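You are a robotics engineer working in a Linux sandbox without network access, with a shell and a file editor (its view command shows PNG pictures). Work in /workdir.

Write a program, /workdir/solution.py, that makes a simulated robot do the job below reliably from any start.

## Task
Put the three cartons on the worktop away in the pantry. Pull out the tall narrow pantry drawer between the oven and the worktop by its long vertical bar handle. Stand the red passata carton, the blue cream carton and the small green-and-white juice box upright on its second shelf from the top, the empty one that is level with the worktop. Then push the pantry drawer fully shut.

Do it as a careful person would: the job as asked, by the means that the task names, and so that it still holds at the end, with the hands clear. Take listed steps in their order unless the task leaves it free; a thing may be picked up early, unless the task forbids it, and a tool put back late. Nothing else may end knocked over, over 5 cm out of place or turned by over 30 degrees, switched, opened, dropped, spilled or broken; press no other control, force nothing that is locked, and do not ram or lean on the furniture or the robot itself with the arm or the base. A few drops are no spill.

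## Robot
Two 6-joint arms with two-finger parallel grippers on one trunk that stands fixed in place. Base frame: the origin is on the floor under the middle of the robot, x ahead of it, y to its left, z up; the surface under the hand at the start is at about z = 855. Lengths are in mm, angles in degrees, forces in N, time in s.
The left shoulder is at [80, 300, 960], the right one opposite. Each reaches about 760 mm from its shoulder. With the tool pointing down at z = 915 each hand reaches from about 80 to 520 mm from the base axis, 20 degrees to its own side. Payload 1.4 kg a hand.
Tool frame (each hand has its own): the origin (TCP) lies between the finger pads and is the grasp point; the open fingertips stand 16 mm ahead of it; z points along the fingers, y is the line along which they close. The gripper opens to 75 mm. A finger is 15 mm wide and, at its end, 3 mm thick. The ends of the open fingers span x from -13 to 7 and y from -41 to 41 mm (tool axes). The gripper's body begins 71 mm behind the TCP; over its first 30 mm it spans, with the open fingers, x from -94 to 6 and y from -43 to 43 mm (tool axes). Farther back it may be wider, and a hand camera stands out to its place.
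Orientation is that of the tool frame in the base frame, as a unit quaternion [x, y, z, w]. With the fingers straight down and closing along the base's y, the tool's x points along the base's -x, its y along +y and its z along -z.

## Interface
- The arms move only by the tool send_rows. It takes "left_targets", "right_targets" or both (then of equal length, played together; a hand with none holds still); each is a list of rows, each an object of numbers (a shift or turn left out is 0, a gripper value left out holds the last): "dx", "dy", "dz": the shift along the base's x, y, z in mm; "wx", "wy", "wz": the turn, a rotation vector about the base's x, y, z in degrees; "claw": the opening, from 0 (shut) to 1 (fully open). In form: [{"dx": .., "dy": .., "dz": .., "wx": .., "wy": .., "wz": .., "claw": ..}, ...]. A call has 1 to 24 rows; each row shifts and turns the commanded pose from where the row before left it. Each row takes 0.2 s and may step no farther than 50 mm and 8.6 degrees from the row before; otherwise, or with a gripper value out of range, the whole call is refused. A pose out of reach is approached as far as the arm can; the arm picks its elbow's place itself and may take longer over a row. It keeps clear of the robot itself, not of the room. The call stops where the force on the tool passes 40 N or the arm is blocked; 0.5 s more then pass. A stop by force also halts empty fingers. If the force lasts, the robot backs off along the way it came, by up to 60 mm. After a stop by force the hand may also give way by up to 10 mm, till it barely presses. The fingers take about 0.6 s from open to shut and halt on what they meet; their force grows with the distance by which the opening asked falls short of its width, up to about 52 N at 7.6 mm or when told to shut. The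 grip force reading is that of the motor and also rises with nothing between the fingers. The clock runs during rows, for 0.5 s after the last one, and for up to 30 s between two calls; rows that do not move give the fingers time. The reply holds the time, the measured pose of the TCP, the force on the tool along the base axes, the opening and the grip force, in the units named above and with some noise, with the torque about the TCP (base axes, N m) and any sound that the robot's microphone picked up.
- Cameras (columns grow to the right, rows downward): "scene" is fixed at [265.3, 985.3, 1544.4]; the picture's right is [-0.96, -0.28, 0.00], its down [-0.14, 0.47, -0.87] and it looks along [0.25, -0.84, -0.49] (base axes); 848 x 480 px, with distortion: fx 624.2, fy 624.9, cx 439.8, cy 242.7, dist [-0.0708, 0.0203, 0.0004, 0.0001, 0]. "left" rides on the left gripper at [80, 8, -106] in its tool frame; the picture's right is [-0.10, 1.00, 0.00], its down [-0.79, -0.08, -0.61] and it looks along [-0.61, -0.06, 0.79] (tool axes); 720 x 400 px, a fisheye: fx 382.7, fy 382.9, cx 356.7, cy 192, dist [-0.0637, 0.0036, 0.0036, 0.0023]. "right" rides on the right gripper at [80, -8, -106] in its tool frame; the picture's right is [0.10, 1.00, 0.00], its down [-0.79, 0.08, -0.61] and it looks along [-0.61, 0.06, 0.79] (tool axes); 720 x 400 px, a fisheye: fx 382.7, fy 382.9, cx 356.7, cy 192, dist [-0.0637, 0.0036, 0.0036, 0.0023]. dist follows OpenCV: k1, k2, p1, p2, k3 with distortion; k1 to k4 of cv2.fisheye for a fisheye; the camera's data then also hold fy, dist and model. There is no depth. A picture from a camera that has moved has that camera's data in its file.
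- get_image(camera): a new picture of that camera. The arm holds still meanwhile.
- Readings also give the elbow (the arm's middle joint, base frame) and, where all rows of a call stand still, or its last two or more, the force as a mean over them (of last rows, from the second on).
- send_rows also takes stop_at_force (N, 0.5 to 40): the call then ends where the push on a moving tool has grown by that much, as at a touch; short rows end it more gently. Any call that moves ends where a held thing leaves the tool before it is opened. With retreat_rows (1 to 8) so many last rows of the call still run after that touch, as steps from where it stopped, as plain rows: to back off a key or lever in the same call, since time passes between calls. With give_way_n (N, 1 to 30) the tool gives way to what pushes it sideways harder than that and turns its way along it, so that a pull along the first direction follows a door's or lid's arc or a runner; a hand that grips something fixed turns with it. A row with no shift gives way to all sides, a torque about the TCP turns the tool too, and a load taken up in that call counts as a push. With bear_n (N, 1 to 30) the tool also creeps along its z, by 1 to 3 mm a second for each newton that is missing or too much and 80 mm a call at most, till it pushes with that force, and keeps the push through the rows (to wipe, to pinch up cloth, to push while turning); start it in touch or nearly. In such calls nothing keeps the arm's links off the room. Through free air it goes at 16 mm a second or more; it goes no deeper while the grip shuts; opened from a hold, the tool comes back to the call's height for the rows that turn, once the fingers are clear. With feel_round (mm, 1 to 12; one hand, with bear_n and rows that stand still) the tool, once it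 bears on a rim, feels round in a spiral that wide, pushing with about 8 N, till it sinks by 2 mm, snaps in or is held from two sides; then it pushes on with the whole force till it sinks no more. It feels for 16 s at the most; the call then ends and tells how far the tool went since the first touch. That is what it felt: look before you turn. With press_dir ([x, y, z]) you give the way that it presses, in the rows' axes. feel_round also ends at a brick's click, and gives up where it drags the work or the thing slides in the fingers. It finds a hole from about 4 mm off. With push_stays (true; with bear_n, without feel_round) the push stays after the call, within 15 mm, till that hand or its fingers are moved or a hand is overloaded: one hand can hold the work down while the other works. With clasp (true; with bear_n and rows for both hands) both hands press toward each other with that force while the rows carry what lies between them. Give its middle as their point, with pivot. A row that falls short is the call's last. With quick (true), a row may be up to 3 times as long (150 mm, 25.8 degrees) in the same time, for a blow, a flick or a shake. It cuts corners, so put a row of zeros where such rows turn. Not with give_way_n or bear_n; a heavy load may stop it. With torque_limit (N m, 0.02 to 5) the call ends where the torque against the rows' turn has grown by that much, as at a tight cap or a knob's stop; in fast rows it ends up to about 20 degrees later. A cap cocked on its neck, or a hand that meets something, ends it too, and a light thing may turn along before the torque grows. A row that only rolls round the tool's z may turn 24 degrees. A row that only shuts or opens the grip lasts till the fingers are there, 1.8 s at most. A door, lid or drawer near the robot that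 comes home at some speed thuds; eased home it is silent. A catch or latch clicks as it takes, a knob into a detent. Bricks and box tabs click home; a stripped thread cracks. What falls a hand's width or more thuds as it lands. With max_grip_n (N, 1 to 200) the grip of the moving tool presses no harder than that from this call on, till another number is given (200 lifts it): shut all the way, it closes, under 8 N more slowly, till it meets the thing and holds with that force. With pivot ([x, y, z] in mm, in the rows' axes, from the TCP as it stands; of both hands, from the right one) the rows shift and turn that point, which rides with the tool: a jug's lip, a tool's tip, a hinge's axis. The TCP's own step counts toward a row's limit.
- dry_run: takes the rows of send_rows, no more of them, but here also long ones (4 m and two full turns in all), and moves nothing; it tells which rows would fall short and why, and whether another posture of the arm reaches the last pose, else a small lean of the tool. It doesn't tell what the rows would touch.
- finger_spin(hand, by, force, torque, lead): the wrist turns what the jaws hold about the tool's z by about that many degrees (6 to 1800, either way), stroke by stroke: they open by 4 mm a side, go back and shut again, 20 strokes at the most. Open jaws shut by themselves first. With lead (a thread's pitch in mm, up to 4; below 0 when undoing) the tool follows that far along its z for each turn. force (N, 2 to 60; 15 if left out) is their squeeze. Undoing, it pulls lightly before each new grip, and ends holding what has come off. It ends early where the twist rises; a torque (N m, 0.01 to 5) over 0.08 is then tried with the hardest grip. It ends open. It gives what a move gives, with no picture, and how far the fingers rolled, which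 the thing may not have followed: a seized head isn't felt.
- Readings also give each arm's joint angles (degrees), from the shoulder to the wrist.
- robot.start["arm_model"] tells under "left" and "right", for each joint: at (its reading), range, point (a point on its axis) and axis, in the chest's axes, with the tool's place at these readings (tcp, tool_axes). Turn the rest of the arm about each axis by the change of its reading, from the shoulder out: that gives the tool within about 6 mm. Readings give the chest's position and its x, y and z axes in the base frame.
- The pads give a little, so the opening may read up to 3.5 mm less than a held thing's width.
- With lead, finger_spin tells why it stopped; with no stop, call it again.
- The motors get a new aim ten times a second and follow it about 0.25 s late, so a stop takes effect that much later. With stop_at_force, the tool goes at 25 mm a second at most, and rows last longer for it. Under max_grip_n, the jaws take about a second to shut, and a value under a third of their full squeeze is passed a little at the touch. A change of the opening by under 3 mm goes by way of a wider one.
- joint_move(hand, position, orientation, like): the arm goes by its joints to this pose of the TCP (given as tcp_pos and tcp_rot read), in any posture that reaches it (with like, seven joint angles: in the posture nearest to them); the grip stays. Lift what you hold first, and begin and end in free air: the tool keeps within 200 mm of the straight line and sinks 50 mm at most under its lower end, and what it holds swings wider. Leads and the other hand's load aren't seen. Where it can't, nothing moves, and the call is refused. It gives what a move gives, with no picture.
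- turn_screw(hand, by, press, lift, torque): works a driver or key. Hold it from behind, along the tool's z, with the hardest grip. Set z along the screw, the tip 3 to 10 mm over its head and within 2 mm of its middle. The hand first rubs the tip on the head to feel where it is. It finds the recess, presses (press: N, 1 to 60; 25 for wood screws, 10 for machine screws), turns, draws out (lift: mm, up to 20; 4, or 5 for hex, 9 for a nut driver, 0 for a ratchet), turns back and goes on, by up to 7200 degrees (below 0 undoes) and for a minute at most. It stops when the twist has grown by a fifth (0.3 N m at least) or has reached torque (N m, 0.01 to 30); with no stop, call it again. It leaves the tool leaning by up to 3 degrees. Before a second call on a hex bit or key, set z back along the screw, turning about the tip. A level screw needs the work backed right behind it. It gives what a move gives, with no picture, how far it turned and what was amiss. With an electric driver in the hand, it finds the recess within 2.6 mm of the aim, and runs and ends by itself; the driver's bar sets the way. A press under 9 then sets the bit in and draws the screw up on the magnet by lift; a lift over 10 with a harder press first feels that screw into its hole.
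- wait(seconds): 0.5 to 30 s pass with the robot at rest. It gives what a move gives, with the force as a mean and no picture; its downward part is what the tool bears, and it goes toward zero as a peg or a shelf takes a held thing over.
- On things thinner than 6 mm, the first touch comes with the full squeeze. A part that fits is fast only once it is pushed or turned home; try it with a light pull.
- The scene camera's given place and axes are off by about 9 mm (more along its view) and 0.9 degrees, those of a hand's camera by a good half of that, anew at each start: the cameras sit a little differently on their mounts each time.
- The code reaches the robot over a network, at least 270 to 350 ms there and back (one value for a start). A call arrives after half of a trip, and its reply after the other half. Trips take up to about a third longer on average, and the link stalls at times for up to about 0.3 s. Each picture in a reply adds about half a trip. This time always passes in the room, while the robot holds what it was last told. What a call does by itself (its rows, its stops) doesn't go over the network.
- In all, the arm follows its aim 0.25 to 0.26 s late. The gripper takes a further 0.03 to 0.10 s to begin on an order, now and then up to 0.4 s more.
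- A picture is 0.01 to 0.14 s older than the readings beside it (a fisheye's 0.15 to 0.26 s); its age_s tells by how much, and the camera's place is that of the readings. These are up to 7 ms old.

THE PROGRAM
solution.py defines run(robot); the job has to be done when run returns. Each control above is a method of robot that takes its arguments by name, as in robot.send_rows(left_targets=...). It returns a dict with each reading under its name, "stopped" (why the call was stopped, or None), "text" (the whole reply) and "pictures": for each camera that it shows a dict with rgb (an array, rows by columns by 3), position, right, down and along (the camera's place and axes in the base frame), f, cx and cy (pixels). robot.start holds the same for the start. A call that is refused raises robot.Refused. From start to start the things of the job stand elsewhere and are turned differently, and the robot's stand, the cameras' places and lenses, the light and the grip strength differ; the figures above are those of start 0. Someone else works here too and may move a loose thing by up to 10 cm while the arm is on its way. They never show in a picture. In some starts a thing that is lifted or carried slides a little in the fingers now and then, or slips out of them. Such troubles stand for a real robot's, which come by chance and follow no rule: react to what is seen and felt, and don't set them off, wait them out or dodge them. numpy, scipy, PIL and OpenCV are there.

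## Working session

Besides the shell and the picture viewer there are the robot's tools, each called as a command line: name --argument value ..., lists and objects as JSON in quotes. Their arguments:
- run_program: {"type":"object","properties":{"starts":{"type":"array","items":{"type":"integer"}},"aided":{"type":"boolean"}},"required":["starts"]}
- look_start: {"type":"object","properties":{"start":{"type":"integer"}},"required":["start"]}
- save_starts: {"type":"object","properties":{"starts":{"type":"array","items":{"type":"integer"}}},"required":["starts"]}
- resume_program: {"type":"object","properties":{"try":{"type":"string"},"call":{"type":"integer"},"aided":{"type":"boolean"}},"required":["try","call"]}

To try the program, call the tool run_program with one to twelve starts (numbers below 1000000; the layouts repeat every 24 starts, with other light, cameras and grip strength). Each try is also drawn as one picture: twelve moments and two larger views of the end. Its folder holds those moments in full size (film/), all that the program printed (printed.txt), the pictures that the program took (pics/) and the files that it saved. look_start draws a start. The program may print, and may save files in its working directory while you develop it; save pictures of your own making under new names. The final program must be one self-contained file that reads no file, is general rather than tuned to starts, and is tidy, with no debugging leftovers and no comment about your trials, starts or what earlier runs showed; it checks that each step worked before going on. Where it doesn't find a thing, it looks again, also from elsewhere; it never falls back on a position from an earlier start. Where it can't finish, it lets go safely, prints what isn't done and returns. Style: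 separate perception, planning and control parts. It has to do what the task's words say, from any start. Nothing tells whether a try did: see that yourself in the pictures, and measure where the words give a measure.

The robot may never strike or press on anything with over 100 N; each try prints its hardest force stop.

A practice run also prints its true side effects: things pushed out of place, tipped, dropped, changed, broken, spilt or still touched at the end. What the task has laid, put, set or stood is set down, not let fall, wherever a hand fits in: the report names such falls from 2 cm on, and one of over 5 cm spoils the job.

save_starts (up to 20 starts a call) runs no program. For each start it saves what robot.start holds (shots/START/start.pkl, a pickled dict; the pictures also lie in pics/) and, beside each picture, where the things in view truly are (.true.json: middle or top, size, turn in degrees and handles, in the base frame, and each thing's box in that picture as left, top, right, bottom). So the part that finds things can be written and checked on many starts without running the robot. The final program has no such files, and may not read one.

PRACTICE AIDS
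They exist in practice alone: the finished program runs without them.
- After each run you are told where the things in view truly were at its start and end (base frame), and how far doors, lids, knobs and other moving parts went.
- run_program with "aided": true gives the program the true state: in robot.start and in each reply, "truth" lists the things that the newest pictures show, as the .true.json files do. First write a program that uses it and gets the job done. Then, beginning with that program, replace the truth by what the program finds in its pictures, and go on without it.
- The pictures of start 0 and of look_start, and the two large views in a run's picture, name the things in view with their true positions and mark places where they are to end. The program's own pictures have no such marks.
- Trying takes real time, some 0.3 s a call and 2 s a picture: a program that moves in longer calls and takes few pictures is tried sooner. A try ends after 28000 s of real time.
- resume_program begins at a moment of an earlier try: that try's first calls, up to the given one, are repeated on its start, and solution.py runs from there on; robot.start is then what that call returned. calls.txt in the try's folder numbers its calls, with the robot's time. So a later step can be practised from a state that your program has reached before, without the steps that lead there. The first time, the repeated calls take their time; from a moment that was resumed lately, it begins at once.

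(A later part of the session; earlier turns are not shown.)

```bash
cd /workdir && sed -n 400,740p src/b_perception.py
```

```text
    grey = np.log(cv2.GaussianBlur(view.grey, (0, 0), 1) + 25)
    dx, dy = cv2.Sobel(grey, -1, 1, 0) / 8, cv2.Sobel(grey, -1, 0, 1) / 8
    strength, facing = np.minimum(np.hypot(dx, dy) / 0.04, 1), np.degrees(np.arctan2(dy, dx))
    maps = []
    for angle in np.arange(0, 360, 15):
        lines = cv2.blur(strength * (np.abs(wrap(facing - angle)) < 15), (3, 3))
        maps.append(cv2.GaussianBlur(cv2.dilate(lines, np.ones((11, 11), np.uint8)), (0, 0), 3))
    maps, guesses = np.array(maps), []
    for yaw in kitchen_yaws(view):
        stands = grid(np.arange(100, 900, 14), np.arange(-300, 1000, 14), [0], [yaw])
        camera = upright(stands) @ view.given
        edges = kitchen_edges(0, np.array([500, 500, 1500]))
        points = np.linspace(edges[:, :3], edges[:, 3:6], 14, axis=1)[:, 1:-1].reshape(-1, 3)
        edges = np.repeat(edges, 12, 0)
        pixels = view.pixels(camera.into(points))
        along = view.pixels(camera.into(points + (edges[:, 3:6] - edges[:, :3]) / 13)) - pixels
        darker = view.pixels(camera.into(points + edges[:, 6:9])) - pixels
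        flip = along[..., 0] * darker[..., 1] > along[..., 1] * darker[..., 0]
        bins = np.round(np.degrees(np.arctan2(along[..., 1], along[..., 0])) / 15 + 6 + 12 * flip).astype(int) % 24
        inside = ((pixels > 0) & (pixels < np.array(grey.shape[::-1]) - 1)).all(-1)
        column, row = np.moveaxis(pixels * inside[..., None], -1, 0).astype(int)
        weight = inside * np.minimum(np.linalg.norm(along, axis=-1), 40)
        score = ((maps[bins, row, column] - 0.15) * weight).sum(1)
        for _ in range(5):
            best = np.argmax(score)
            guesses.append((score[best], stands[best, [0, 1, 3]]))
            score[np.linalg.norm(stands - stands[best], axis=1) < 45] = -np.inf
    guesses.sort(key=lambda guess: -guess[0])
    layouts = [Layout(stand, mounts).fitted(view) for _, stand in guesses[:12]]
    return sorted(layouts, key=lambda layout: -layout.score)


# ---- coloured patches: where the cartons are

RED, GREEN, BLUE, YELLOW = np.eye(4)
LABELS = {CREAM: (22, 89.5, 114), JUICE: (18, 77, 98.5)}
# The colours of the body and the lid, and the prints on the long faces as (half width, low, high, colour).
LOOKS = {CUP: (RED, RED, []),
         PASSATA: (RED, RED, [(32, 76, 89, 0.5 * RED + 0.2 * YELLOW), (22, 108, 115, 0.6 * RED)]),
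         CREAM: (BLUE, BLUE, [(*LABELS[CREAM], 0.05 * BLUE), (13, 54, 81, 0.45 * BLUE), (16, 12, 42, 0.7 * RED)]),
         JUICE: (0.7 * GREEN, YELLOW,
                 [(*LABELS[JUICE], 0.1 * GREEN), (18, 57, 65, 0.3 * GREEN), (12, 14, 40, 0.6 * RED)])}


@cache
def colour_patches(kind, size):
    """Rows (centre, normal, area, colour) that tile the coloured parts of a thing's surface."""
    rows, (body, lid, prints) = [], LOOKS[kind]
    half_x, half_y, height = kind.half_x, kind.half_y, kind.height

    def cells(low, high):
        borders = np.linspace(low, high, int(np.ceil((high - low) / size)) + 1)
        return (borders[1:] + borders[:-1]) / 2, borders[1] - borders[0]

    def cone(low, high, radius_low, radius):
        (arcs, arc), (zs, rise), (xs, dx) = cells(0, 2 * np.pi * radius), cells(low, high), cells(-radius, radius)
        for angle, z in grid(arcs / radius, zs):
            r, out = np.interp(z, (low, high), (radius_low, radius)), np.array([np.cos(angle), np.sin(angle)])
            rows.append([*(r * out), z, *out, 0, arc * rise * r / radius, *lid])
        rows.extend([x, y, high, 0, 0, 1, dx * dx, *lid] for x, y in grid(xs, xs) if np.hypot(x, y) < radius)

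    if kind is CUP:
        cone(0, height, 27, half_x)
        return np.array(rows)
    cone(height + 5, height + LID_HEIGHT, LID_RADIUS, LID_RADIUS)
    (xs, dx), (ys, dy), (zs, dz) = cells(-half_x, half_x), cells(-half_y, half_y), cells(0, height)
    rows.extend([x, y, height, 0, 0, 1, dx * dy, *(0.8 * body + 0.15 * lid)]
                for x, y in grid(xs, ys) if np.hypot(x, y) > 18)
    for sign in (1, -1):
        for x, z in grid(xs, zs):
            colour = next((ink for half, low, high, ink in prints if abs(x) < half and low < z < high), body)
            rows.append([x, sign * half_y, z, 0, sign, 0, dx * dz, *colour])
        band, rise = cells(height - 0.9 * half_y, height)
        end = [(y, z, dy * rise, body) for y, z in grid(ys, band)
               if height - z < max(0.47 * half_y, 0.9 * (half_y - abs(y)))]
        end += [(y, z, 2 * dz, 0.5 * body) for y, z in grid((1 - half_y, half_y - 1), zs[zs < band[0]])]
        rows.extend([sign * half_x, y, z, sign, 0, 0, area, *colour] for y, z, area, colour in end)
    return np.array(rows)


def carton_edges(kind, frame, eye):
    """The outline of a carton's ink, in rows like the kitchen's edges, as seen from eye."""
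    rows, top = [], kind.height + 1

    def line(face, points, ink_inside):
        """Points (right, up) run anticlockwise on the face."""
        for a, b in itertools.pairwise(np.array(points, float)):
            ends, inward = face.out(np.array([(*a, 0), (*b, 0)])), unit(np.array([a[1] - b[1], b[0] - a[0], 0]))
            rows.append([*ends.ravel(), *(face.R @ inward * (1 if ink_inside else -1)), 1, 0])

    sizes = [(kind.half_x, kind.half_y), (kind.half_y, kind.half_x)] * 2
    faces = [frame @ Frame(R=spin(2, 90 * i)) @ Frame((depth, 0, 0), np.eye(3)[[2, 0, 1]])
             for i, (depth, _) in enumerate(sizes)]
    facing = [unit(face.into(eye[None])[0] - [0, top / 2, 0])[2] for face in faces]
    from_above = frame.into(eye[None])[0, 2] > top
    for i, (face, (_, half)) in enumerate(zip(faces, sizes)):
        if (facing[i] > 0) != from_above:
            line(face, [(half, top), (-half, top)], True)
        if facing[i] <= 0:
            continue
        line(face, [(-half, 0), (half, 0)], True)
        if facing[(i + 1) % 4] <= 0:
            line(face, [(half + 0.5, 0), (half + 0.5, top)], True)
        if facing[i - 1] <= 0:
            line(face, [(-half - 0.5, top), (-half - 0.5, 0)], True)
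        if facing[i] > 0.15 and i % 2 == 0:
            x, z, flap = half - 2, top - 0.5 * half, 0.45 * half
            line(face, [(x, 2), (x, z), (flap, z), (0, z - flap), (-flap, z), (-x, z), (-x, 2), (x, 2)], False)
        elif facing[i] > 0.15 and kind in LABELS:
            x, low, high = LABELS[kind]
            line(face, [(x, low), (x, high), (-x, high), (-x, low), (x, low)], False)
    return np.array(rows).reshape(-1, 11)


def corners(kind):
    body = grid((-kind.half_x, kind.half_x), (-kind.half_y, kind.half_y), (0, kind.height))
    lid = grid((-LID_RADIUS, LID_RADIUS), (-LID_RADIUS, LID_RADIUS), [kind.height + LID_HEIGHT])
    return body if kind is CUP else np.r_[body, lid]


@dataclass
class Sighting:
    """A fit of a thing: its place with covariance, the pixels it explains, the share of its colour that was
    found where it should be, the share of it that was not hidden, and the share of its outline found."""
    place: np.ndarray
    cov: np.ndarray
    pixels: float = 0.0
    match: float = 0.0
    shown: float = 0.0
    outline: float = 0.0

    @property
    def usable(self):
        return self.match > 0.3 and self.shown > 0.3 and self.pixels > 60

    @property
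    def sure(self):
        return self.usable and self.shown > 0.5 and (self.match + self.outline > 1.15 or self.match > 0.85)

    @property
    def merit(self):
        return self.pixels * (0.5 + self.outline) * (0.5 + self.shown)


class Finder:
    """Lays models of things on one picture: roughly by their colours, then closely by their outlines."""

    def __init__(self, view, frame, screens):
        self.view, self.frame, self.screens = view, frame, screens
        height, width = view.grey.shape
        pixels = grid(np.arange(0, height, 4) + 1.5, np.arange(0, width, 4) + 1.5)[:, ::-1]
        depth = free_path(frame.p, view.rays(pixels) @ frame.R.T, screens).reshape(height // 4, width // 4)
        self.depth = view.free * cv2.resize(depth.astype(np.float32), (width, height), None, 0, 0, cv2.INTER_NEAREST)

    def without(self, kind, place):
        """A finder that leaves out a thing which stands at this place."""
        hidden = self.view.outline(self.frame.into(upright(place).out(corners(kind))))
        return changed(self, depth=self.depth * ~hidden, screens=self.screens + thing_blocks(kind, place))

    def compare(self, kind, frames, colours, size):
        """For each frame: the pixels explained, those in sight that could be, and those if nothing were hidden."""
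        patches = colour_patches(kind, size)
        local = self.frame.inverse() @ frames
        points, own = local.out(patches[:, :3]), patches[:, 7:]
        distance = np.linalg.norm(points, axis=-1)
        facing = np.maximum(-(points * (patches[:, 3:6] @ np.swapaxes(local.R, -1, -2))).sum(-1), 0)
        area = patches[:, 6] * facing / distance ** 3 * self.view.focal.prod()
        pixels = self.view.pixels(points)
        shown = area * (sample(self.depth, pixels) > distance - 25)
        full = (own ** 2).sum(1)
        agreement = 2 * np.einsum("...pc,pc->...p", sample(colours, pixels), own) - full
        return (shown * agreement).sum(-1), shown @ full, area @ full

    def by_colour(self, kind, frames_of, guess, spread):
        """Search within about `spread` of the guess for the parameters x at which frames_of(x) fits best."""
        rng = np.random.default_rng(0)
        scale = self.view.focal[0] / np.linalg.norm(frames_of(guess).p + [0, 0, 60] - self.frame.p)
        size = 4 if scale > 1.2 else 6
        colours = cv2.GaussianBlur(self.view.colours, (0, 0), max(0.6, 0.35 * size * scale))
        whole = max(self.compare(kind, frames_of(guess[None]), colours, size)[2][0], 1.0)
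        mean, cov = guess, np.diag(np.square(spread))
        for _ in range(6):
            xs = np.vstack([mean, rng.multivariate_normal(mean, cov, 70)])
            score = 100 * self.compare(kind, frames_of(xs), colours, size)[0] / whole
            best = xs[np.argsort((((xs - guess) / spread) ** 2).sum(1) / 2 - score)[:12]]
            cov = 0.75 * (best - mean).T @ (best - mean) / len(best) + 0.25 * cov
            mean = best[:6].mean(0)
        return mean

    def by_outline(self, kind, frames_of, starts, cov):
        """The best fit of the outline within `cov` of any of the starts; the first start if there is none."""
        def marks_at(x):
            edges = carton_edges(kind, frames_of(x), self.frame.p)
            return EdgeMarks(self.view.inked, self.frame, edges, self.screens, spacing=5)

        def shifts_of(marks, old, new):
            return marks.offsets(frames_of(old) @ frames_of(new).inverse() @ self.frame)

        fits = [fit_edges(start, cov, marks_at, shifts_of, 2.5, tries=600) for start in starts if kind is not CUP]
        fit = max((fit for fit in fits if fit.found > 0.45), key=lambda fit: fit.score, default=EdgeFit(starts[0], cov))
        found, shown, whole = np.ravel(self.compare(kind, frames_of(fit.mean[None]), self.view.colours, 3))
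        return Sighting(fit.mean.copy(), fit.cov, found, found / (shown + 1), shown / (whole + 1), fit.found)

    def standing(self, kind, guess):
        """Fit a thing that stands near the guessed place. Its distance is the more in doubt the flatter the view."""
        rough = self.by_colour(kind, upright, guess, np.array([12, 12, 1, 15]))
        ray = rough[:3] + [0, 0, 50] - self.frame.p
        distance = np.linalg.norm(ray)
        along = np.r_[unit(ray[:2]), 0, 0] * min(0.1 * distance, (4 + distance / 200) * distance / abs(ray[2]))
        across = 3 + distance / 300
        cov = np.outer(along, along) + np.diag(np.array([across, across, 1 + distance / 250, 10]) ** 2)
        seen = self.by_outline(kind, upright, [rough, guess, rough + [0, 0, 0, 14], rough - [0, 0, 0, 14]], cov)
        camera_error = 1.5 + distance / 200
        seen.cov = seen.cov + np.diag(np.array([camera_error, camera_error, 0, 2]) ** 2)
        seen.place[2] = guess[2]
        return seen

    def gripped(self, hold, tool):
        """The hold, corrected by the outline of the carton on which the fingers have just shut."""
        def frames_of(x):
            twist, pitch, height, back, aside = np.moveaxis(x, -1, 0)
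            carton = replace(hold, twist=twist, pitch=pitch, height=height, back=back).carton()
            return tool @ Frame(stack(0, aside, 0)) @ carton

        start = np.array([hold.twist, hold.pitch, hold.height, hold.back, 0])
        spread = np.array([5 if hold.by_lid else 1.5, 0.7, 1.5, 4, 1.5])
        return replace(hold, back=self.by_outline(hold.kind, frames_of, [start], np.diag(spread ** 2)).place[3])

    def lacks(self, kind, place):
        """Whether the thing would show plainly at this place, but does not."""
        found, shown, whole = np.ravel(self.compare(kind, upright(place[None]), self.view.colours, 4))
        return shown > max(200, 0.6 * whole) and found < -0.5 * shown

    def search(self, kind, known=None):
        """The best fit of a thing at its known place, else anywhere on the same surface, or None."""
        colour = (self.view.colours @ LOOKS[kind][0]).astype(np.float32) * (self.depth > 0)
        colour = cv2.dilate(colour, np.ones((7, 7), np.uint8))
        spots, spine = spots_for(known), grid([0], [0], np.arange(15, kind.height + 10, 12))
        spots = spots[(sample(colour, self.view.pixels(self.frame.into(spots[:, None] + spine))) > 0.5).any(1)]
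        if not len(spots):
            return None
        sightings = [] if known is None else [self.standing(kind, known)]
        if sightings and sightings[0].sure and np.linalg.norm(sightings[0].place[:2] - known[:2]) < 10:
            return sightings[0]
        yaws = [0] if kind is CUP else np.arange(0, 180, 22.5)
        places = np.c_[np.repeat(spots, len(yaws), 0), np.tile(yaws, len(spots))]
        score = self.compare(kind, upright(places), cv2.GaussianBlur(self.view.colours, (0, 0), 2), 12)[0]
        while len(sightings) < 4 and score.max() > max([20] + [0.4 * seen.pixels for seen in sightings]):
            guess = places[np.argmax(score)]
            sightings.append(self.standing(kind, guess))
            score[(np.linalg.norm(places[:, :2] - guess[:2], axis=1) < 40)
                  & (np.abs(wrap(places[:, 3] - guess[3], 180)) < 30)] = -np.inf
        return max((seen for seen in sightings if seen.usable), key=lambda seen: seen.merit, default=None)


def spots_for(place):
    """Where a thing may stand that was last known at this place, or never seen."""
    if place is not None and on_shelf(place):
        return grid(place[0] + np.arange(-96, 97, 12), np.arange(-96, 97, 12), [SHELF])
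    return grid(np.arange(WALL + 20, WORKTOP_FRONT, 12), np.arange(185, 960, 12), [WORKTOP])


def find_things(finder, kinds, known):
    """Sightings of these things. Red shows on the cup, the passata and the others' prints,
    so the blue and the green carton go first, and then the red thing that explains more."""
    sightings = {}
    for group in ([CREAM], [JUICE], [PASSATA, CUP], [PASSATA, CUP]):
        rest = finder
        for kind, place in known.items():
            if kind not in group and (kind in (CREAM, JUICE) or kind not in kinds) and kind not in sightings:
                rest = rest.without(kind, place)
        for kind, seen in sightings.items():
            rest = rest.without(kind, seen.place)
        found = {kind: rest.search(kind, known.get(kind))
                 for kind in group if kind in kinds and kind not in sightings}
        found = {kind: seen for kind, seen in found.items() if seen}
        if found:
            kind = max(found, key=lambda kind: found[kind].pixels)
            sightings[kind] = found[kind]
    return sightings


class HeldFace:
    """Follows a carton in the fingers by the print on the face that it turns to the hand's camera."""
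    SLIDES = np.arange(-10, 61)

    def __init__(self, finder, mount, hold):
        kind, eye = hold.kind, (hold.carton().inverse() @ mount).p
        sizes = np.array([(kind.half_x, kind.half_y), (kind.half_y, kind.half_x)] * 2)
        turns = spin(2, np.arange(0, 360, 90))
        face = np.argmax(turns[:, :, 0] @ eye - sizes[:, 0])
        (depth, half), heights = sizes[face], np.arange(-self.SLIDES[-1], kind.height - self.SLIDES[0])
        self.points = stack(depth, np.arange(-half - 1, half + 2), heights[:, None]) @ turns[face].T
        self.mount, self.first = mount, hold
        self.print, self.shown = (rows[self.SLIDES[-1]:self.SLIDES[0]] for rows in self.flattened(finder, hold))

    def flattened(self, finder, hold):
        """The print's contrast in the plane of the face, a pixel to a millimetre, and where it is in sight."""
        points = self.mount.into(hold.carton().out(self.points))
        pixels = finder.view.pixels(points)
        shown = (sample(finder.depth, pixels) > np.linalg.norm(points, axis=-1) - 10).astype(np.float32)
        shade = np.log(sample(finder.view.inked.grey, pixels) + 10) * shown
        fine, coarse = (cv2.GaussianBlur(shade, (0, 0), blur) / (cv2.GaussianBlur(shown, (0, 0), blur) + 1e-6)
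                        for blur in (1.2, 7))
        return np.tanh(4 * (fine - coarse)) * shown, shown

    def follow(self, finder, last):
        """The hold that the picture shows, with a leaning to the last, and how well it matches, from 0 to 1."""
        def overlaps(now, first):
            return cv2.matchTemplate(now, first, cv2.TM_CCORR)[::-1, 0]

        best, match, heights = last, 0.0, self.first.height + self.SLIDES
        for pitches, backs in ((np.arange(-24, 25, 4), np.arange(-16, 25, 4)), (np.arange(-3, 4), np.arange(-3, 4))):
            for pitch, back in grid(best.pitch + pitches, best.back + backs):
                contrast, shown = self.flattened(finder, replace(self.first, pitch=pitch, back=back))
                power = overlaps(contrast ** 2, self.shown) * overlaps(shown, self.print ** 2)
                share = overlaps(shown, self.shown) / (self.shown.sum() + 1)
                matches = overlaps(contrast, self.print) / np.sqrt(np.abs(power) + 1) * np.clip(2 * share, 0, 1)
                matches -= np.hypot(pitch - last.pitch, (back - last.back) / 2) / 200
                if matches.max() > match:
                    best, match = replace(last, pitch=pitch, back=back, height=heights[matches.argmax()]), matches.max()
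        return best, match


def merged(old, new):
    """What is known of a thing's place after a new sighting. A sure one far from the old means it was moved."""
    if old is None:
        return new
    change = new.place - old.place
    change[3] = wrap(change[3], 180)
    loose = old.cov + np.diag([2, 2, 2, 1])
    weight = np.linalg.inv(loose + new.cov)
    if change @ weight @ change > 16:
        return new if new.sure else old
    return replace(new, place=old.place + loose @ weight @ change * [1, 1, 0, 1], cov=loose @ weight @ new.cov)
```

```bash
cd /workdir && cat src/c_planning.py
```

```text
# ======================================================================================================
# Planning
# ======================================================================================================

METRIC = np.array([1, 1, 1, 3.5, 3.5])
LEAST_GAP, LEAST_SLACK = 4.0, 1.0
CARRY_LIFT, BAR_GRIP, BAR_DEPTH, BAR_STANDOFF = 35.0, 46.0, 5.0, 65.0
SOLID_BLOCKS = len(fixed_blocks() + pantry_blocks(0))
OVER_WORKTOP = block((WALL, WORKTOP_FRONT), (172, 1000), (WORKTOP, WORKTOP + 135))
SKEWS = (0, -5, 5, -10, 10, -16, 16, -22, 22)
RELAY_COST, LID_COST, EASY_COST = 10.0, 12.0, 28.0


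def gap_cost(gap):
    return np.where(gap < LEAST_GAP, np.inf, 12 * np.exp((LEAST_GAP - np.maximum(gap, 0)) / 7))


def slack_cost(slack):
    return np.where(slack < LEAST_SLACK, np.inf, 5 * np.exp((LEAST_SLACK - np.maximum(slack, 0)) / 6))


def backed_off(pose, distance):
    """The pose, drawn back along its fingers."""
    shift = -tool_frame(pose).R[..., 2] * distance
    return pose + np.concatenate([shift, np.zeros(shift.shape[:-1] + (2,))], -1)


@dataclass(frozen=True)
class Hold:
    """How a carton sits in the fingers: they head `twist` off its x with this pitch,
    and the TCP is `height` over its foot and `back` short of its middle."""
    kind: Kind
    twist: float
    pitch: float
    height: float
    back: float
    by_lid: bool = False

    @property
    def depth(self):
        return LID_RADIUS if self.by_lid else self.kind.half_y if self.twist else self.kind.half_x

    @property
    def width(self):
        return 2 * (LID_RADIUS if self.by_lid else self.kind.half_x if self.twist else self.kind.half_y)

    @property
    def opening(self):
        """How far the fingers open to take the hold."""
        return self.width + 22 if self.by_lid else FULL_GRIP

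    @property
    def release(self):
        return min(self.opening, self.width + 24)

    @property
    def rise(self):
        """The fingers come down on the carton's top beside the lid, and lift off it again."""
        return np.array([0, 0, 14.0 * self.by_lid, 0, 0])

    def clear(self, pose):
        """Where the hand comes from to take the hold at this pose, or goes to leave it."""
        return backed_off(pose, self.standoff) + self.rise

    def pose(self, u, v, z, heading, tilt=0):
        """The hand's pose with the carton's foot at (u, v, z) and its top leaning toward the hand by `tilt`."""
        R = spin(2, heading) @ spin(1, -np.asarray(tilt))
        tcp = stack(u, v, z) + (R @ stack(-self.back, 0, self.height)[..., None])[..., 0]
        return stack(*np.moveaxis(tcp, -1, 0), heading, self.pitch - tilt)

    def place(self, pose):
        """Where the carton is with the hand at this pose."""
        foot = (tool_frame(pose) @ self.carton()).p
        return stack(*np.moveaxis(foot, -1, 0), pose[..., 3] - self.twist)

    def carton(self):
        """The carton's frame in the tool frame."""
        return tool_frame(self.pose(0, 0, 0, self.twist)).inverse()

    def load(self):
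        spheres = carton_spheres(self.kind)
        return np.c_[self.carton().out(spheres[:, :3]), spheres[:, 3]]

    @cached_property
    def spheres(self):
        return np.concatenate([hand_spheres(self.width), self.load()])

    @cached_property
    def standoff(self):
        """How far the hand must draw back to be clear of the carton."""
        distances = np.arange(40, 160, 10.0)
        fingers = hand_spheres(0)
        tools = tool_frame(backed_off(self.pose(0, 0, 0, np.full(len(distances), self.twist)),
                                      distances[:, None]))
        gap = gaps(tools.out(fingers[:, :3]), fingers[:, 3], thing_blocks(self.kind, np.zeros(4))).min(1)
        return distances[np.argmax(gap > 22)]

    @cached_property
    def cost(self):
        """Low where the grip is near the centre of mass and the palm is clear of the carton."""
        load = self.load()
        palm = (load[:, 2] - load[:, 3]).min() + 64
        if self.by_lid:
            return LID_COST + self.back / 2
        sway = abs(self.back) / 6 + max(0.0, self.kind.height * 0.52 - self.height) / 6
        return float(gap_cost(palm + 3)) + sway + max(0.0, self.height - self.kind.height + 32) / 6


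@cache
def holds_of(kind):
    """Holds on the body, and on the lid for a carton that offers no two faces."""
    holds = [Hold(kind, twist, pitch, kind.height - below, back * (kind.half_y if twist else kind.half_x))
             for twist, pitch, below, back in itertools.product(
                 (0, 90), (8, 15, 21, 26, 32, 42, 56, 72, 88), (66, 57, 47, 36, 25), (0, 0.25, 0.5))]
    holds += [Hold(kind, twist, pitch, kind.height + 10 + min(pitch, 35) / 5, back, by_lid=True)
              for twist, (pitch, back) in itertools.product(
                  range(0, 180, 15), ((-4, 7), (0, 4), (10, 0), (25, 0), (45, 0)))]
    return [hold for hold in holds if hold.width < FULL_GRIP - 15 and hold.cost < 8 + LID_COST * hold.by_lid]


def worktop_places(kind):
    """Places along the worktop's front to set a carton down on, and a cost for being near the edge."""
    inset, v, yaw = grid((0, 12, 30, 60, 110, 170), np.arange(240, 720, 40), np.arange(0, 180, 15)).T
    reach = np.abs(np.cos(np.radians(yaw))) * kind.half_x + np.abs(np.sin(np.radians(yaw))) * kind.half_y
    return stack(WORKTOP_FRONT - 8 - reach - inset, v, WORKTOP, yaw), 3 * np.exp(-inset / 10)


@dataclass
class Move:
    """A planned part of the job: poses to go through in straight lines, and what that costs."""
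    cost: float = np.inf
    side: str = None
    hold: Hold = None
    poses: np.ndarray = None

    @property
    def possible(self):
        return np.isfinite(self.cost)

    @property
    def style(self):
        return self.side, self.hold.kind, self.hold.twist, self.hold.pitch


def cheapest(moves):
    return min(moves, key=lambda move: move.cost, default=Move())


class Space:
    """What one arm can do among a set of obstacles."""

    def __init__(self, side, chain, blocks):
        self.side, self.chain, self.blocks = side, chain, blocks

    def gap(self, readings, spheres):
        """The least distance from the obstacles, and of the hand from its own upper arm."""
        *links, tool = self.chain.links(readings)
        arm = np.concatenate([link.out(part[:, :3]) for link, part in zip(links, LINK_SPHERES)], -2)
        hand = tool.out(spheres[:, :3])
        own = block((0, 0), (0, 0), (-30, UPPER_ARM[2]), 42)
        return np.min([gaps(arm, np.concatenate(LINK_SPHERES)[:, 3], self.blocks).min(-1),
                       gaps(hand, spheres[:, 3], self.blocks).min(-1),
                       gaps(links[0].into(hand), spheres[:, 3], [own]).min(-1)], 0)

    def margins(self, poses, spheres):
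        readings = self.chain.readings(tool_frame(poses))
        return self.gap(readings, spheres), self.chain.slack(readings)

    def costs(self, stages, cost=0.0, keep=None):
        """The cost of candidates that each pass through all stages (poses, spheres on the tool).
        With `keep`, only so many of the best are followed from one stage to the next."""
        readings = [self.chain.readings(tool_frame(poses)) for poses, _ in stages]
        cost = cost + 2 * slack_cost(np.min([self.chain.slack(q) for q in readings], 0))
        for q, (_, spheres) in zip(readings, stages):
            alive = np.flatnonzero(np.isfinite(cost))
            if not len(alive):
                break
            cost[alive] += gap_cost(self.gap(q[alive], spheres))
            if keep:
                cost[np.argsort(cost)[keep:]] = np.inf
        return cost

    def around(self, turn, radius, z, swing, pitch):
        """Poses given by their direction and distance from the arm's base."""
        turn = turn + self.chain.ahead
        u, v = self.chain.base.p[:2]
        return stack(u + radius * np.cos(np.radians(turn)), v + radius * np.sin(np.radians(turn)),
                     z, turn + swing, pitch)

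    def route(self, start, goal, spheres, level=False):
        """Poses that lead clear of everything from start to goal; `level` keeps a load from tipping."""
        rng = np.random.default_rng(0)
        ends = np.array([start, goal])
        end_gaps, end_slacks = self.margins(ends, spheres)

        def usable(poses, margin):
            gap, slack = self.margins(poses, spheres)
            away = np.linalg.norm((poses[:, None] - ends) * METRIC, axis=2)
            return ((gap > np.minimum(margin, (end_gaps - 3 + away * 0.15).min(1)))
                    & (slack > np.minimum(3, (end_slacks - 1.5 + away * 0.02).min(1))))

        def passable(a, b, margin):
            poses = np.linspace(a, b, int(np.linalg.norm((b - a) * METRIC) / 12) + 2)
            steps = np.diff(self.chain.readings(tool_frame(poses)), axis=0)
            return np.abs(steps).max() < 12 and usable(poses, margin).all()

        for margin, count in ((30, 600), (20, 1500), (12, 3000), (6, 6000)):
            if passable(start, goal, margin):
                return ends[1:]
            line = start + (goal - start) * rng.choice([0, 1, *np.linspace(0, 1, 9)], (count, 1))
            spread = rng.choice([25, 60, 130, 220], (count, 1)) / METRIC * [1, 1, 0.6, 0.8, 0.5 * (not level)]
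            nodes = line + rng.normal(size=(count, 5)) * spread
            nodes = nodes[nodes[:, 2] > ends[:, 2].min() - 5]
            nodes = np.concatenate([ends, nodes[usable(nodes, margin + 3)][:700]])
            path = shortest_path(nodes, lambda a, b: passable(a, b, margin))
            if path is not None:
                return path
        raise Trouble(f"no free way for the {self.side} arm")


def shortest_path(nodes, passable):
    """A short way from the first node to the second. Links are only tested once a way needs them."""
    lengths = np.linalg.norm((nodes[:, None] - nodes) * METRIC, axis=2)
    weights = np.where(lengths <= np.sort(lengths, 1)[:, :20][:, -1:], lengths ** 1.2 + 20, 0)
    weights = np.maximum(weights, weights.T)
    tested = {}
    while len(tested) < 500:
        before = dijkstra(weights, indices=0, return_predecessors=True)[1]
        if before[1] < 0:
            return None
        way = [1]
        while way[0]:
            way.insert(0, before[way[0]])
        for i, j in zip(way, way[1:]):
            if (i, j) not in tested:
                tested[i, j] = passable(nodes[i], nodes[j])
            if not tested[i, j]:
                weights[i, j] = weights[j, i] = 0
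        if all(tested[link] for link in zip(way, way[1:])):
            short = []
            while len(way) > 1:
                skip = next(k for k in range(len(way) - 1, 0, -1) if k == 1 or passable(nodes[way[0]], nodes[way[k]]))
                way = way[skip:]
                short.append(way[0])
            return nodes[short]
    return None


class Planner:
    """Plans for the world as it is known at one moment."""

    def __init__(self, layout, places):
        self.robot, self.opening, self.places = layout.robot, max(layout.opening, 0.0), places
        self.chains, self.mounts = {side: layout.chain(side) for side in SIDES}, layout.mounts
        self.shelf_moves = {}

    def space(self, side, without=None, opening=None, extra=()):
        opening = self.opening if opening is None else opening
        blocks = fixed_blocks() + pantry_blocks(opening) + keep_out_blocks(opening) + trunk_blocks(self.robot)
        if without != "bar":
            blocks.append(block((opening, opening), (0, 0), (231, 1418), BAR_RADIUS))
        for kind, place in self.places.items():
            if kind != without:
                blocks += thing_blocks(kind, place + [(opening - self.opening) * on_shelf(place), 0, 0, 0])
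        return Space(side, self.chains[side], blocks + list(extra))

    def park(self, side):
        """A folded pose, turned aside from the work and from wherever the drawer may go."""
        space = self.space(side, extra=[block((0, TRAVEL + 20), (-150, 150), (0, 1450))])
        turns = np.arange(0, 110, 10)
        poses = space.around(turns * SIDES[side], 300, 1120, 0, 40)
        gap, slack = space.margins(poses, hand_spheres(FULL_GRIP))
        return poses[np.argmin(np.abs(turns - 70) / 10 - gap + slack_cost(slack))]

    def viewpoint(self, space, lens, targets, near, earlier=(), distance=450):
        """A pose well clear of everything, not far from `near`, whose camera sees many of the targets from
        about this distance and is turned otherwise than at the earlier poses."""
        rng = np.random.default_rng(len(earlier))
        poses = space.around(*rng.uniform((-100, 180, 900, -55, 5), (100, 680, 1230, 55, 85), (9000, 5)).T)
        cameras = tool_frame(poses) @ self.mounts[space.side]
        local = cameras.into(targets)
        ranges = np.linalg.norm(local, axis=-1)
        shown = sample(cv2.blur(lens.free, (41, 41), borderType=cv2.BORDER_CONSTANT), lens.pixels(local))
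        shown = shown * np.exp(-np.log(ranges / distance) ** 2)
        cost = np.linalg.norm((poses - near) * METRIC, axis=1) / 150
        for pose in earlier:
            cost += 6 * np.exp(-np.linalg.norm((poses - pose) * METRIC, axis=1) / 150)
        slack = space.chain.slack(space.chain.readings(tool_frame(poses)))
        best = np.argsort(cost + slack_cost(slack - 4) - 20 * shown.mean(1))[:600]
        gap, slack = space.margins(poses[best], hand_spheres(FULL_GRIP))
        eyes = np.repeat(cameras.p[best], len(targets), 0)
        paths = free_path(eyes, unit(np.tile(targets, (len(best), 1)) - eyes), space.blocks[:SOLID_BLOCKS])
        shown = shown[best] * (paths.reshape(len(best), -1) > ranges[best] - 15)
        cost = cost[best] + slack_cost(slack - 4) + gap_cost(gap - 26) - 20 * shown.mean(1)
        if not np.isfinite(cost).any():
            raise Trouble(f"no free viewpoint for the {space.side} hand")
        return poses[best[np.argmin(cost)]]

    # ---- the drawer

    def stroke(self, side, openings, whole):
        """Poses that hold the bar at each opening, with a pose clear of the bar at either end.
        Unless `whole`, the stroke may stop short where going on would be awkward."""
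        chain, fingers = self.chains[side], hand_spheres(BAR_GRIP)
        grips = grid((940, 1010, 1080), (0, 12), np.arange(100, 261, 5))
        headings = chain.unwound(grips[:, 2])
        change = np.abs(headings[:, None] - headings)
        turning = np.where((grips[:, None, :2] == grips[:, :2]).all(2) & (change < 6), change / 15, np.inf)
        best, ways, total = Move(), None, None
        for step, opening in enumerate(openings):
            if step and not whole and not self.drawer_fits(opening):
                break
            space = self.space(side, "bar", opening)
            poses = backed_off(stack(opening, 0, grips[:, 0], headings, grips[:, 1]), -BAR_DEPTH)
            clear = backed_off(poses, BAR_STANDOFF)
            holding = space.costs([(poses, fingers)]) / 4 + np.abs(grips[:, 2] - 180) / 300
            leaving = space.costs([(clear, fingers)]) + 2 * holding
            if step == 0:
                ways, total = np.stack([clear, poses], 1), leaving + np.abs(grips[:, 0] - 1010) / 70
            else:
                before = np.argmin(total + turning, 1)
                ways = np.concatenate([ways[before], poses[:, None]], 1)
                total = (total + turning).min(1) + holding
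            i = np.argmin(total + leaving)
            if step == len(openings) - 1 or not whole:
                cost = total[i] + leaving[i] + (openings[-1] - opening) * 0.3
                best = cheapest([best, Move(cost, side, None, np.r_[ways[i], clear[i:i + 1]])])
        return best

    def drawer_fits(self, opening):
        """Whether the drawer, pulled out so far, stays clear of the robot's trunk."""
        front = beads([(-58, -140, 835), (-58, 140, 835), (-58, 0, 835), (0, 0, 835), (0, 0, 960)], 8, 15)
        return gaps(front[:, :3] + [opening, 0, 0], front[:, 3], trunk_blocks(self.robot)).min() > 12

    def pull(self, sides=SIDES):
        openings = np.linspace(self.opening, TRAVEL - 15, 35)
        return cheapest(self.stroke(side, openings, False) for side in sides)

    def push(self, sides=SIDES):
        openings = np.linspace(self.opening, 0, int(self.opening / 12.5) + 2)
        return cheapest(self.stroke(side, openings, True) for side in sides)

    # ---- the cartons

    def grasps(self, space, hold, places, skews=(0,), lift=(0, 0, CARRY_LIFT)):
        """For each place, the cost and the poses (clear, grasp, lifted) of the best way to take this hold."""
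        options = grid((0, 180), [skew for skew in skews if abs(skew) < 6 or not hold.by_lid])
        u, v, z, yaw = places.T[:, :, None]
        heading = space.chain.unwound(yaw + hold.twist + options.sum(1))
        grasp = hold.pose(u, v, z, heading).reshape(-1, 5)
        clear, lifted = hold.clear(grasp), grasp + [*lift, 0, 0]
        skew = np.radians(np.abs(options[:, 1]))
        spare = hold.opening / 2 - hold.width / 2 * np.cos(skew) - hold.depth * np.sin(skew)
        cost = np.tile(gap_cost(spare + 2) - gap_cost(spare.max() + 2) + np.degrees(skew) / 6, len(places))
        fingers = hand_spheres(hold.opening)
        cost = space.costs([(grasp, fingers), (clear, fingers), (lifted, hold.spheres)], cost)
        cost = cost.reshape(len(places), -1)
        best = np.arange(len(places)) * len(options) + cost.argmin(1)
        return cost.min(1), np.stack([clear, grasp, lifted], 1)[best]

    def picks(self, kind, sides=SIDES, holds=None):
        """Ways to take the carton from where it stands and lift it clear of what it touches, the best first."""
        moves, place, spheres = [], self.places[kind], carton_spheres(kind)
        lifts = grid((0, -14, 14), (0, -14, 14), [CARRY_LIFT])
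        for side in sides:
            space = self.space(side, kind)
            room = gaps(upright(place).out(spheres[:, :3]) + lifts[:, None], spheres[:, 3], space.blocks, 14).min(1)
            lift = lifts[np.argmax(room - np.linalg.norm(lifts[:, :2], axis=1) / 10)]
            for hold in holds or holds_of(kind):
                cost, poses = self.grasps(space, hold, place[None], SKEWS, lift)
                if np.isfinite(cost[0]):
                    moves.append(Move(cost[0] + hold.cost, side, hold, poses[0]))
        return sorted(moves, key=lambda move: move.cost)

    def shelve(self, side, hold):
        """Poses (outside, over the rail, inside, low, down, clear) that stand the held carton on the shelf.
        It may go in foot first, which keeps the hand from under the shelf above."""
        if hold.by_lid or hold.pitch > 50:
            return Move()
        key = (side, hold.kind, hold.width, hold.pitch, hold.height, hold.back)
        if key not in self.shelf_moves:
            self.shelf_moves[key] = self.search_shelf(side, hold)
        return replace(self.shelf_moves[key], hold=hold)

    def search_shelf(self, side, hold):
        space = self.space(side, hold.kind)
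        u, inset, heading, style = grid(np.arange(0, self.opening - 95, 15), (9, 18, 32, 60),
                                        np.arange(-150, -29, 10), (0, 1, 2)).T
        lift, tilt = np.array([(70, 0), (78, 12), (86, 24)])[style.astype(int)].T
        reach = np.abs(np.sin(np.radians(heading))) * hold.depth + np.abs(np.cos(np.radians(heading))) * hold.width / 2
        v = RAIL_SIDE - 4 - reach - inset
        outside, over, inside = (hold.pose(u, at, SHELF + lift, heading, tilt)
                                 for at in (RAIL_SIDE + reach + 35, RAIL_SIDE, v))
        low, down = hold.pose(u, v, SHELF + 22, heading), hold.pose(u, v, SHELF, heading)
        clear, fingers = hold.clear(down), hand_spheres(hold.release)
        stages = [(down, fingers), (low, hold.spheres), (inside, hold.spheres), (over, hold.spheres),
                  ((inside + low) / 2, hold.spheres), (outside, hold.spheres), (clear, fingers)]
        cost = space.costs(stages, self.crowding(hold, u) + tilt / 12, keep=240)
        i = np.argmin(cost)
        return Move(cost[i], side, hold, np.array([outside[i], over[i], inside[i], low[i], down[i], clear[i]]))

    def crowding(self, hold, u):
        """The cost of leaving too little of the shelf to the cartons still to come."""
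        shelved = [place[0] for place in self.places.values() if on_shelf(place)]
        ends = np.sort(stack(-60, *shelved, u, self.opening - 45), 1)
        stretches, to_come = np.diff(ends, axis=1), len(CARTONS) - 1 - len(shelved)
        if not to_come:
            return np.zeros(len(u))
        spacing = -np.sort(-np.concatenate([stretches / (n + 2) for n in range(to_come)], 1), 1)[:, to_come - 1]
        return 10 * np.exp((82 - spacing) / 10)

    def direct(self, picks):
        """The best of these picks for going straight on to the shelf."""
        best = Move()
        for pick in picks:
            if pick.cost < best.cost:
                total = pick.cost + self.shelve(pick.side, pick.hold).cost
                best = cheapest([best, replace(pick, cost=total)])
        return best

    def onward(self, kind):
        """Places on the worktop, with the cost of bringing the carton from each of them to the shelf."""
        places, risks = worktop_places(kind)
        total = np.full(len(places), np.inf)
        for side in SIDES:
            space = self.space(side, kind)
            rated = [(hold.cost + self.shelve(side, hold).cost, hold) for hold in holds_of(kind) if hold.pitch < 40]
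            rated.sort(key=lambda pair: pair[0])
            for cost, hold in rated:
                if cost < total.min() + 3:
                    total = np.minimum(total, cost + self.grasps(space, hold, places)[0])
        total += risks
        best = np.argsort(total)[:150]
        best = best[np.isfinite(total[best])]
        return places[best], total[best]

    def set_aside(self, side, hold, onward):
        """Poses (lifted, down, clear) that stand the held carton where it can be taken anew."""
        places, costs = onward
        if not len(places):
            return Move()
        cost, poses = self.grasps(self.space(side, hold.kind), hold, places)
        i = np.argmin(cost + costs)
        return Move(cost[i] + costs[i], side, hold, poses[i, ::-1])

    def relayed(self, picks, onward):
        """The best of these picks for setting the carton down somewhere better."""
        best = Move()
        for pick in picks[:40]:
            total = pick.cost + self.set_aside(pick.side, pick.hold, onward).cost + RELAY_COST
            best = cheapest([best, replace(pick, cost=total)])
        return best

    def next_pick(self, kinds, missed):
        """The best pick of any of these cartons in a style that has not missed, and the places
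        to set the carton down on if it cannot go straight to the shelf."""
        picks = {kind: [pick for pick in self.picks(kind) if pick.style not in missed] for kind in kinds}
        direct = {kind: self.direct(picks[kind]) for kind in kinds}
        for kind in sorted(kinds, key=lambda kind: (direct[kind].cost, cheapest(picks[kind]).cost)):
            if picks[kind] and direct[kind].cost > EASY_COST:
                onward = self.onward(kind)
                relayed = self.relayed(picks[kind], onward)
                if relayed.cost < direct[kind].cost:
                    return relayed, onward
            if direct[kind].possible:
                return direct[kind], None
        return Move(), None
```

```bash
cd /workdir && cat dev/hook.py; cat dev/lg.sh; ls dev; ls runs
```

```text
# ---------------- dev hook (not part of the final program) ----------------
import pickle as _pickle, time as _time, traceback as _tb
np.set_printoptions(linewidth=220, suppress=True, precision=1)
_LOG = []; _G = {}
_NAMES = {'passata carton': PASSATA, 'double cream carton': CREAM, 'juice box': JUICE, 'red cup': CUP}
def _short(a):
    if isinstance(a, Move): return f'Move({a.cost:.1f} {a.side} {_short(a.hold)})'
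    if isinstance(a, Hold): return f'[{a.kind.name} t{a.twist:.0f} p{a.pitch:.0f} h{a.height:.0f} b{a.back:.0f}]'
    if isinstance(a, Kind): return a.name
    if isinstance(a, np.ndarray): return str(a) if a.size < 7 else '[..]'
    if isinstance(a, (tuple, list)): return '(' + ','.join(_short(x) for x in a[:3]) + ')'
    if isinstance(a, View): return a.camera
    if isinstance(a, Sighting): return f'{a.place} m{a.match:.2f} s{a.shown:.2f} o{a.outline:.2f}'
    if isinstance(a, dict): return '{' + '; '.join(f'{_short(k)}: {_short(v)}' for k, v in a.items()) + '}'
    if isinstance(a, set): return '{%d}' % len(a)
    if isinstance(a, float): return f'{a:.1f}'
    return getattr(a, '__name__', None) or str(a)[:60]
def _truth(reply):
    out = {}
    for t in reply.get('truth') or []:
        if t['name'] == 'narrow pantry drawer':
            if 'K' not in _G:
                u = unit(np.array(t['axis'], float)); o = np.array(t['handles'][0]) * [1, 1, 0] - u * t['now']
                _G['K'] = Frame(o, np.array([u, [-u[1], u[0], 0], [0, 0, 1]]).T)
            out['op'] = t['now']
    for t in reply.get('truth') or []:
        if t['name'] in _NAMES and 'K' in _G:
            K = _G['K']; a = np.degrees(np.arctan2(K.R[1, 0], K.R[0, 0]))
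            out[t['name'].split()[-2]] = np.r_[K.into(np.array([t['centre']], float))[0, :2], t['foot_top_z'][0], wrap(t['yaw'] - a, 180), t['tilt']]
    return out
class _Spy:
    def __init__(s, robot):
        s._r = robot; s.start = robot.start; s.n = 0; s.Refused = robot.Refused; s._keep('start', {}, robot.start); _truth(robot.start)
    def _keep(s, name, kw, r):
        e = {k: v for k, v in r.items() if k not in ('pictures', 'arm_model')}
        e['pictures'] = {c: {**p, 'rgb': cv2.imencode('.png', np.asarray(p['rgb']))[1]} for c, p in (r.get('pictures') or {}).items()}
        job = _G.get('job')
        st = None
        if job is not None and job.layout is not None:
            st = dict(mean=job.layout.mean, cov=job.layout.cov, mounts={k: (m.p, m.R) for k, m in job.layout.mounts.items()},
                      places={k.name: p for k, p in job.places.items()}, held={k: (h.kind.name, h.twist, h.pitch, h.height, h.back, h.by_lid) for k, h in job.held.items()})
        _LOG.append(dict(name=name, kw=kw, reply=e, state=st, stack=list(_G.get('stack', []))))
    def __getattr__(s, name):
        def call(**kw):
            r = getattr(s._r, name)(**kw); s.n += 1; s._keep(name, kw, r); pad = '  ' * len(_G.get('stack', []))
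            if name == 'send_rows':
                side = 'left' if 'left_targets' in kw else 'right'; job = _G['job']; aim = job.arms[side].chain.tool(job.arms[side].aim); got = reading_frame(r, side)
                K = job.layout.robot.R if job.layout else np.eye(3)
                print(f"{pad}#{s.n} t{r['time_s']:.0f} {side[0]} n{len(kw[side + '_targets'])} at", job.pose(side) if job.layout else '', 'err', K @ (got.p - aim.p), 'rot %.1f' % np.degrees(Rotation.from_matrix(got.R @ aim.R.T).magnitude()),
                      'F', K @ r[side + '_contact_force'], 'w', r[side + '_grip_width'], r[side + '_finger_force'], r['stopped'] or '', *[f'{k}={v}' for k, v in r.items() if 'sound' in k or 'reach' in k or 'heard' in k])
            else:
                print(f'{pad}#{s.n} {name}', kw, 'TRUTH', _short(_truth(r)))
            return r
        return call
def _trace(cls, names):
    for name in names:
        def wrapped(self, *a, _f=getattr(cls, name), _n=name, **k):
            st = _G.setdefault('stack', []); pad = '  ' * len(st); t = _time.process_time()
            if _n not in _QUIET: print(f'{pad}> {_n}', *map(_short, a))
            st.append(_n)
            try: r = _f(self, *a, **k)
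            except Exception as e:
                print(f'{pad}! {_n} {e!r}'); raise
            finally: st.pop()
            if _n == 'look': print(f'{pad}  layout', self.layout.mean[:3], self.layout.mean[Layout.PARTS[a[0]]], 'op %.1f' % self.layout.opening)
            elif _n == 'has_slid': print(f'{pad}< hold', r, _short(self.held[a[0]]))
            elif r is not None and _n != 'calibrate': print(f'{pad}< {_n} cpu {_time.process_time() - t:.1f}', _short(r))
            return r
        setattr(cls, name, wrapped)
_QUIET = {'look', 'has_slid', 'note_things', 'replanned'}
_SKIP = {'known', 'pose', 'space', 'go', 'planner', 'tool', 'study', 'travel', 'park'}
_trace(Job, [n for n, f in vars(Job).items() if callable(f) and not n.startswith('_') and n not in _SKIP])
_trace(Planner, ['next_pick'])
_init = Job.__init__
def _init2(self, robot): _G['job'] = self; self.layout = None; _init(self, robot)
Job.__init__ = _init2
_run = run
def run(robot):
    spy = _Spy(robot)
    try: _run(spy)
    except Exception:
        print(_tb.format_exc())
        for c in ('scene', 'left', 'right'): spy.get_image(camera=c)
    finally:
        print('CPU', _time.process_time()); _pickle.dump(_LOG, open('log.pkl', 'wb'))
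#!/bin/bash
# usage: lg.sh run from to  (call numbers)
grep -v "layout \[\|replanned\|> watch" runs/$1/printed.txt | sed -n "/#$2 /,/#$3 /p" | sed 's/get_image {.camera.: .\([a-z]*\).}/IMG \1/; s/ carton//g; s/  */ /g; s/\[ /[/g; s/\. / /g; s/\.\]/]/g; s/; red.*//; s/; cup.*//' | cut -c1-${4:-150}
ba.py
ba2.py
ba3.py
ba4.pkl
ba4.py
cam_007_start3.pkl
cam_007_start8.pkl
cam_008_start0.pkl
cam_008_start1.pkl
cam_008_start10.pkl
cam_008_start12.pkl
cam_008_start23.pkl
cam_008_start4.pkl
camfit.py
camreg.py
camreg2.py
ctl0.py
cv1.py
cv2b.py
data.py
errfit.py
eshow.py
events.py
ex1.py
ex2.py
ex3.py
fing0.py
fing1.py
fit0.py
fric.py
handview.py
hook.py
kin.py
lg.sh
lib.py
model0.py
mshow.py
ortho.py
ov.py
replay.py
sag.py
scene_true.pkl
show.py
src_v3
src_v3a
sshow.py
stat.pkl
t_cart.py
t_choose.py
t_col.py
t_drift.py
t_hand.py
t_held.py
t_kin.py
t_kitchen.py
t_lag.py
t_over.py
t_plan.py
t_see.py
t_sph.py
t_stat.py
t_stat2.py
t_why.py
tri.py
util.py
v1_dev.py
002_start1
004_start4
005_start23
006_start13
007_start3
007_start8
008_start0
008_start1
008_start10
008_start12
008_start23
008_start4
009_start24
009_start26
009_start29
009_start30
009_start31
009_start33
009_start35
009_start37
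009_start38
009_start39
009_start40
009_start47
```

```bash
cd /workdir && for r in 24 30 31 33; do echo == $r; sed -n '/> shut_pantry/,$p' runs/009_start$r/printed.txt | grep -v "layout \[" | sed 's/  */ /g; s/\[ /[/g; s/\. / /g' | sed -n '/slide_drawer/,/stand_back/p' | cut -c1-170; done
```

```text
== 24
 > slide_drawer left ([397.8 -1.7 1010 -160 0 ],[385.6 -1.7 1010 -160 0 ],[373.2 -1.3 1010 -165 0 ])
 #210 t681 l n16 at [245.2 -0.4 1010 -175 0 ] err [5.3 0.4 0.5] rot 0.8 F [7.2 10.8 2.2] w 13.8 51.9 
 #211 t685 l n16 at [43.8 -0.4 1010 -175 -0 ] err [4.6 -0.6 2.6] rot 1.6 F [10.8 8.2 0.1] w 13.8 52.2 
 #212 t689 l n16 at [11.8 -0.7 1010 -171.9 0 ] err [5.1 -1.1 3.3] rot 0.9 F [3.8 1 0 ] w 13.7 51.6 
 #213 t693 l n16 at [-10.9 -0.9 1010 -170 -0 ] err [0.6 -3.1 3.8] rot 1.3 F [2.6 2.3 0.7] w 13.7 52.0 
 #214 t695 l n2 at [-10.9 -0.9 1010 -170 -0 ] err [0.2 -1.5 3.5] rot 1.2 F [2.5 1.5 1.3] w 45.9 0.0 
 #215 t699 l n16 at [53.1 10.4 1010 -170 0 ] err [0.7 0.5 -3.8] rot 0.5 F [-3.3 -4.2 -0.5] w 45.9 0.0 
 #216 get_image {'camera': 'left'} TRUTH {op: 1.6; juice: [-396.7 64.3 850 68 0 ]; passata: [-188.1 48.1 850 78 0 ]; cream: [-291.3 53.7 850 -22 0 ]}
 #217 get_image {'camera': 'scene'} TRUTH {op: 1.6; passata: [-188.1 48.1 850 78 0 ]; cream: [-291.3 53.7 850 -22 0 ]}
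< shut_pantry cpu 2.2 True
> stand_back
== 30
 > slide_drawer left ([394.4 -1.7 1010 -160 0 ],[381.9 -1.7 1010 -160 0 ],[369.3 -1.3 1010 -165 0 ])
 #251 t821 l n16 at [243.3 -0.4 1010 -175 0 ] err [5.1 -0.1 -1.3] rot 0.4 F [5.7 6.1 -0.2] w 13.9 57.1 
 #252 t825 l n16 at [44.9 -0.4 1010 -175 -0 ] err [6.3 -0.5 0.4] rot 1.0 F [10.2 8.5 0.1] w 13.9 57.2 
 #253 t829 l n16 at [14.7 -0.9 1010 -170 0 ] err [4.1 -1.3 0.9] rot 1.4 F [8.2 4.6 0.1] w 13.7 56.8 
 #254 t833 l n16 at [-10.8 -1.3 1010 -165 0 ] err [1 -2.4 1.1] rot 1.0 F [5.8 5.4 0.9] w 13.6 57.4 
 #255 t834 l n2 at [-10.8 -1.3 1010 -165 0 ] err [0.6 -1.5 1.2] rot 1.0 F [3 1.4 1.4] w 45.7 0.2 
 #256 t838 l n15 at [52 15.5 1010 -165 0 ] err [-0.8 1.4 -5 ] rot 0.5 F [-5.2 -4.9 -0.5] w 45.7 0.1 
 #257 get_image {'camera': 'left'} TRUTH {op: 1.3; passata: [-186.7 46.7 850 80 0 ]; cream: [-291.3 50.9 850 -20 0 ]}
 #258 get_image {'camera': 'scene'} TRUTH {op: 1.3; passata: [-186.7 46.7 850 80 0 ]; cream: [-291.3 50.9 850 -20 0 ]}
< shut_pantry cpu 2.0 True
> stand_back
== 31
 > slide_drawer left ([399.6 -1.3 1010 -165 0 ],[387.3 -0.9 1010 -170 0 ],[375 -0.9 1010 -170 0 ])
 #122 t379 l n16 at [246.1 -0 1010 -180 0 ] err [2.2 -0.1 3.8] rot 0.6 F [4.8 3 0.9] w 13.7 53.6 
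 #123 t383 l n16 at [44 -0 1010 -180 -0.] err [4.7 0.3 5.6] rot 1.1 F [10.5 6.5 0.4] w 13.7 54.3 
 #124 t388 l n16 at [10.7 -0 1010 -180 0 ] err [2 -0 6.3] rot 0.7 F [13 10.3 -0.7] w 13.7 54.3 
 #125 t392 l n16 at [-11 0 1010 -180 0.] err [-0.4 -0.7 7.4] rot 1.1 F [10.5 7.3 -0.7] w 13.7 54.4 heard=click
 #126 t394 l n2 at [-11 0 1010 -180 0.] err [0.4 -2.5 8.4] rot 1.2 F [0.1 -0.8 -0.2] w 45.6 0.0 
 #127 t398 l n15 at [54 0 1010 -180 -0.] err [-1.3 1.1 -4 ] rot 0.8 F [-7.4 -6.3 -0.8] w 45.6 0.0 
 #128 get_image {'camera': 'left'} TRUTH {op: -0.0; juice: [-255.3 74.2 850 -90 0 ]; passata: [-343.7 67.9 850 -90 0 ]; cream: [-164 84.9 850 0 0 ]}
 #129 get_image {'camera': 'scene'} TRUTH {op: -0.0; juice: [-255.3 74.2 850 -90 0 ]; passata: [-343.7 67.9 850 -90 0 ]; cream: [-164 84.9 850 0 0 ]}
< shut_pantry cpu 2.0 True
> stand_back
== 33
 > slide_drawer right ([390.6 -4.8 1010 -105 0 ],[378.4 -4.8 1010 -105 0 ],[366.1 -4.8 1010 -105 0 ])
 #144 t472 r n17 at [216 -4.1 1010 -125 0 ] err [21.8 -2.4 0.2] rot 5.6 F [-0.3 5.3 -1.7] w 13.6 56.8 
 #145 t476 r n17 at [44.7 -2.5 1010 -150 -0 ] err [7.5 -2.9 -0 ] rot 1.7 F [3 0.7 -3.9] w 13.0 57.2 
 #146 t480 r n14 at [-10.3 -2.5 1010 -150 -0 ] err [0.9 -3.1 -0.3] rot 1.3 F [0.1 -2.8 -1.7] w 13.0 57.5 heard=click
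 #147 t482 r n2 at [-10.3 -2.5 1010 -150 -0 ] err [-0.9 -0.5 -0.4] rot 0.4 F [-0.3 -0.4 -0.6] w 46.1 0.1 
 #148 t484 r n8 at [46 30 1010 -150 -0.] err [-1.2 -1.3 0.8] rot 0.6 F [-0.5 -2.6 -1.7] w 46.1 0.1 
 #149 get_image {'camera': 'right'} TRUTH {op: 0.0; juice: [-373 83 850 3 0.]; passata: [-235 68 850 -50 0.]; cream: [-146 72 850 3 0.]}
 #150 get_image {'camera': 'scene'} TRUTH {op: 0.0; juice: [-373 83 850 3 0.]; passata: [-235 68 850 -50 0.]; cream: [-146 72 850 3 0.]}
< shut_pantry cpu 2.0 True
> stand_back
```

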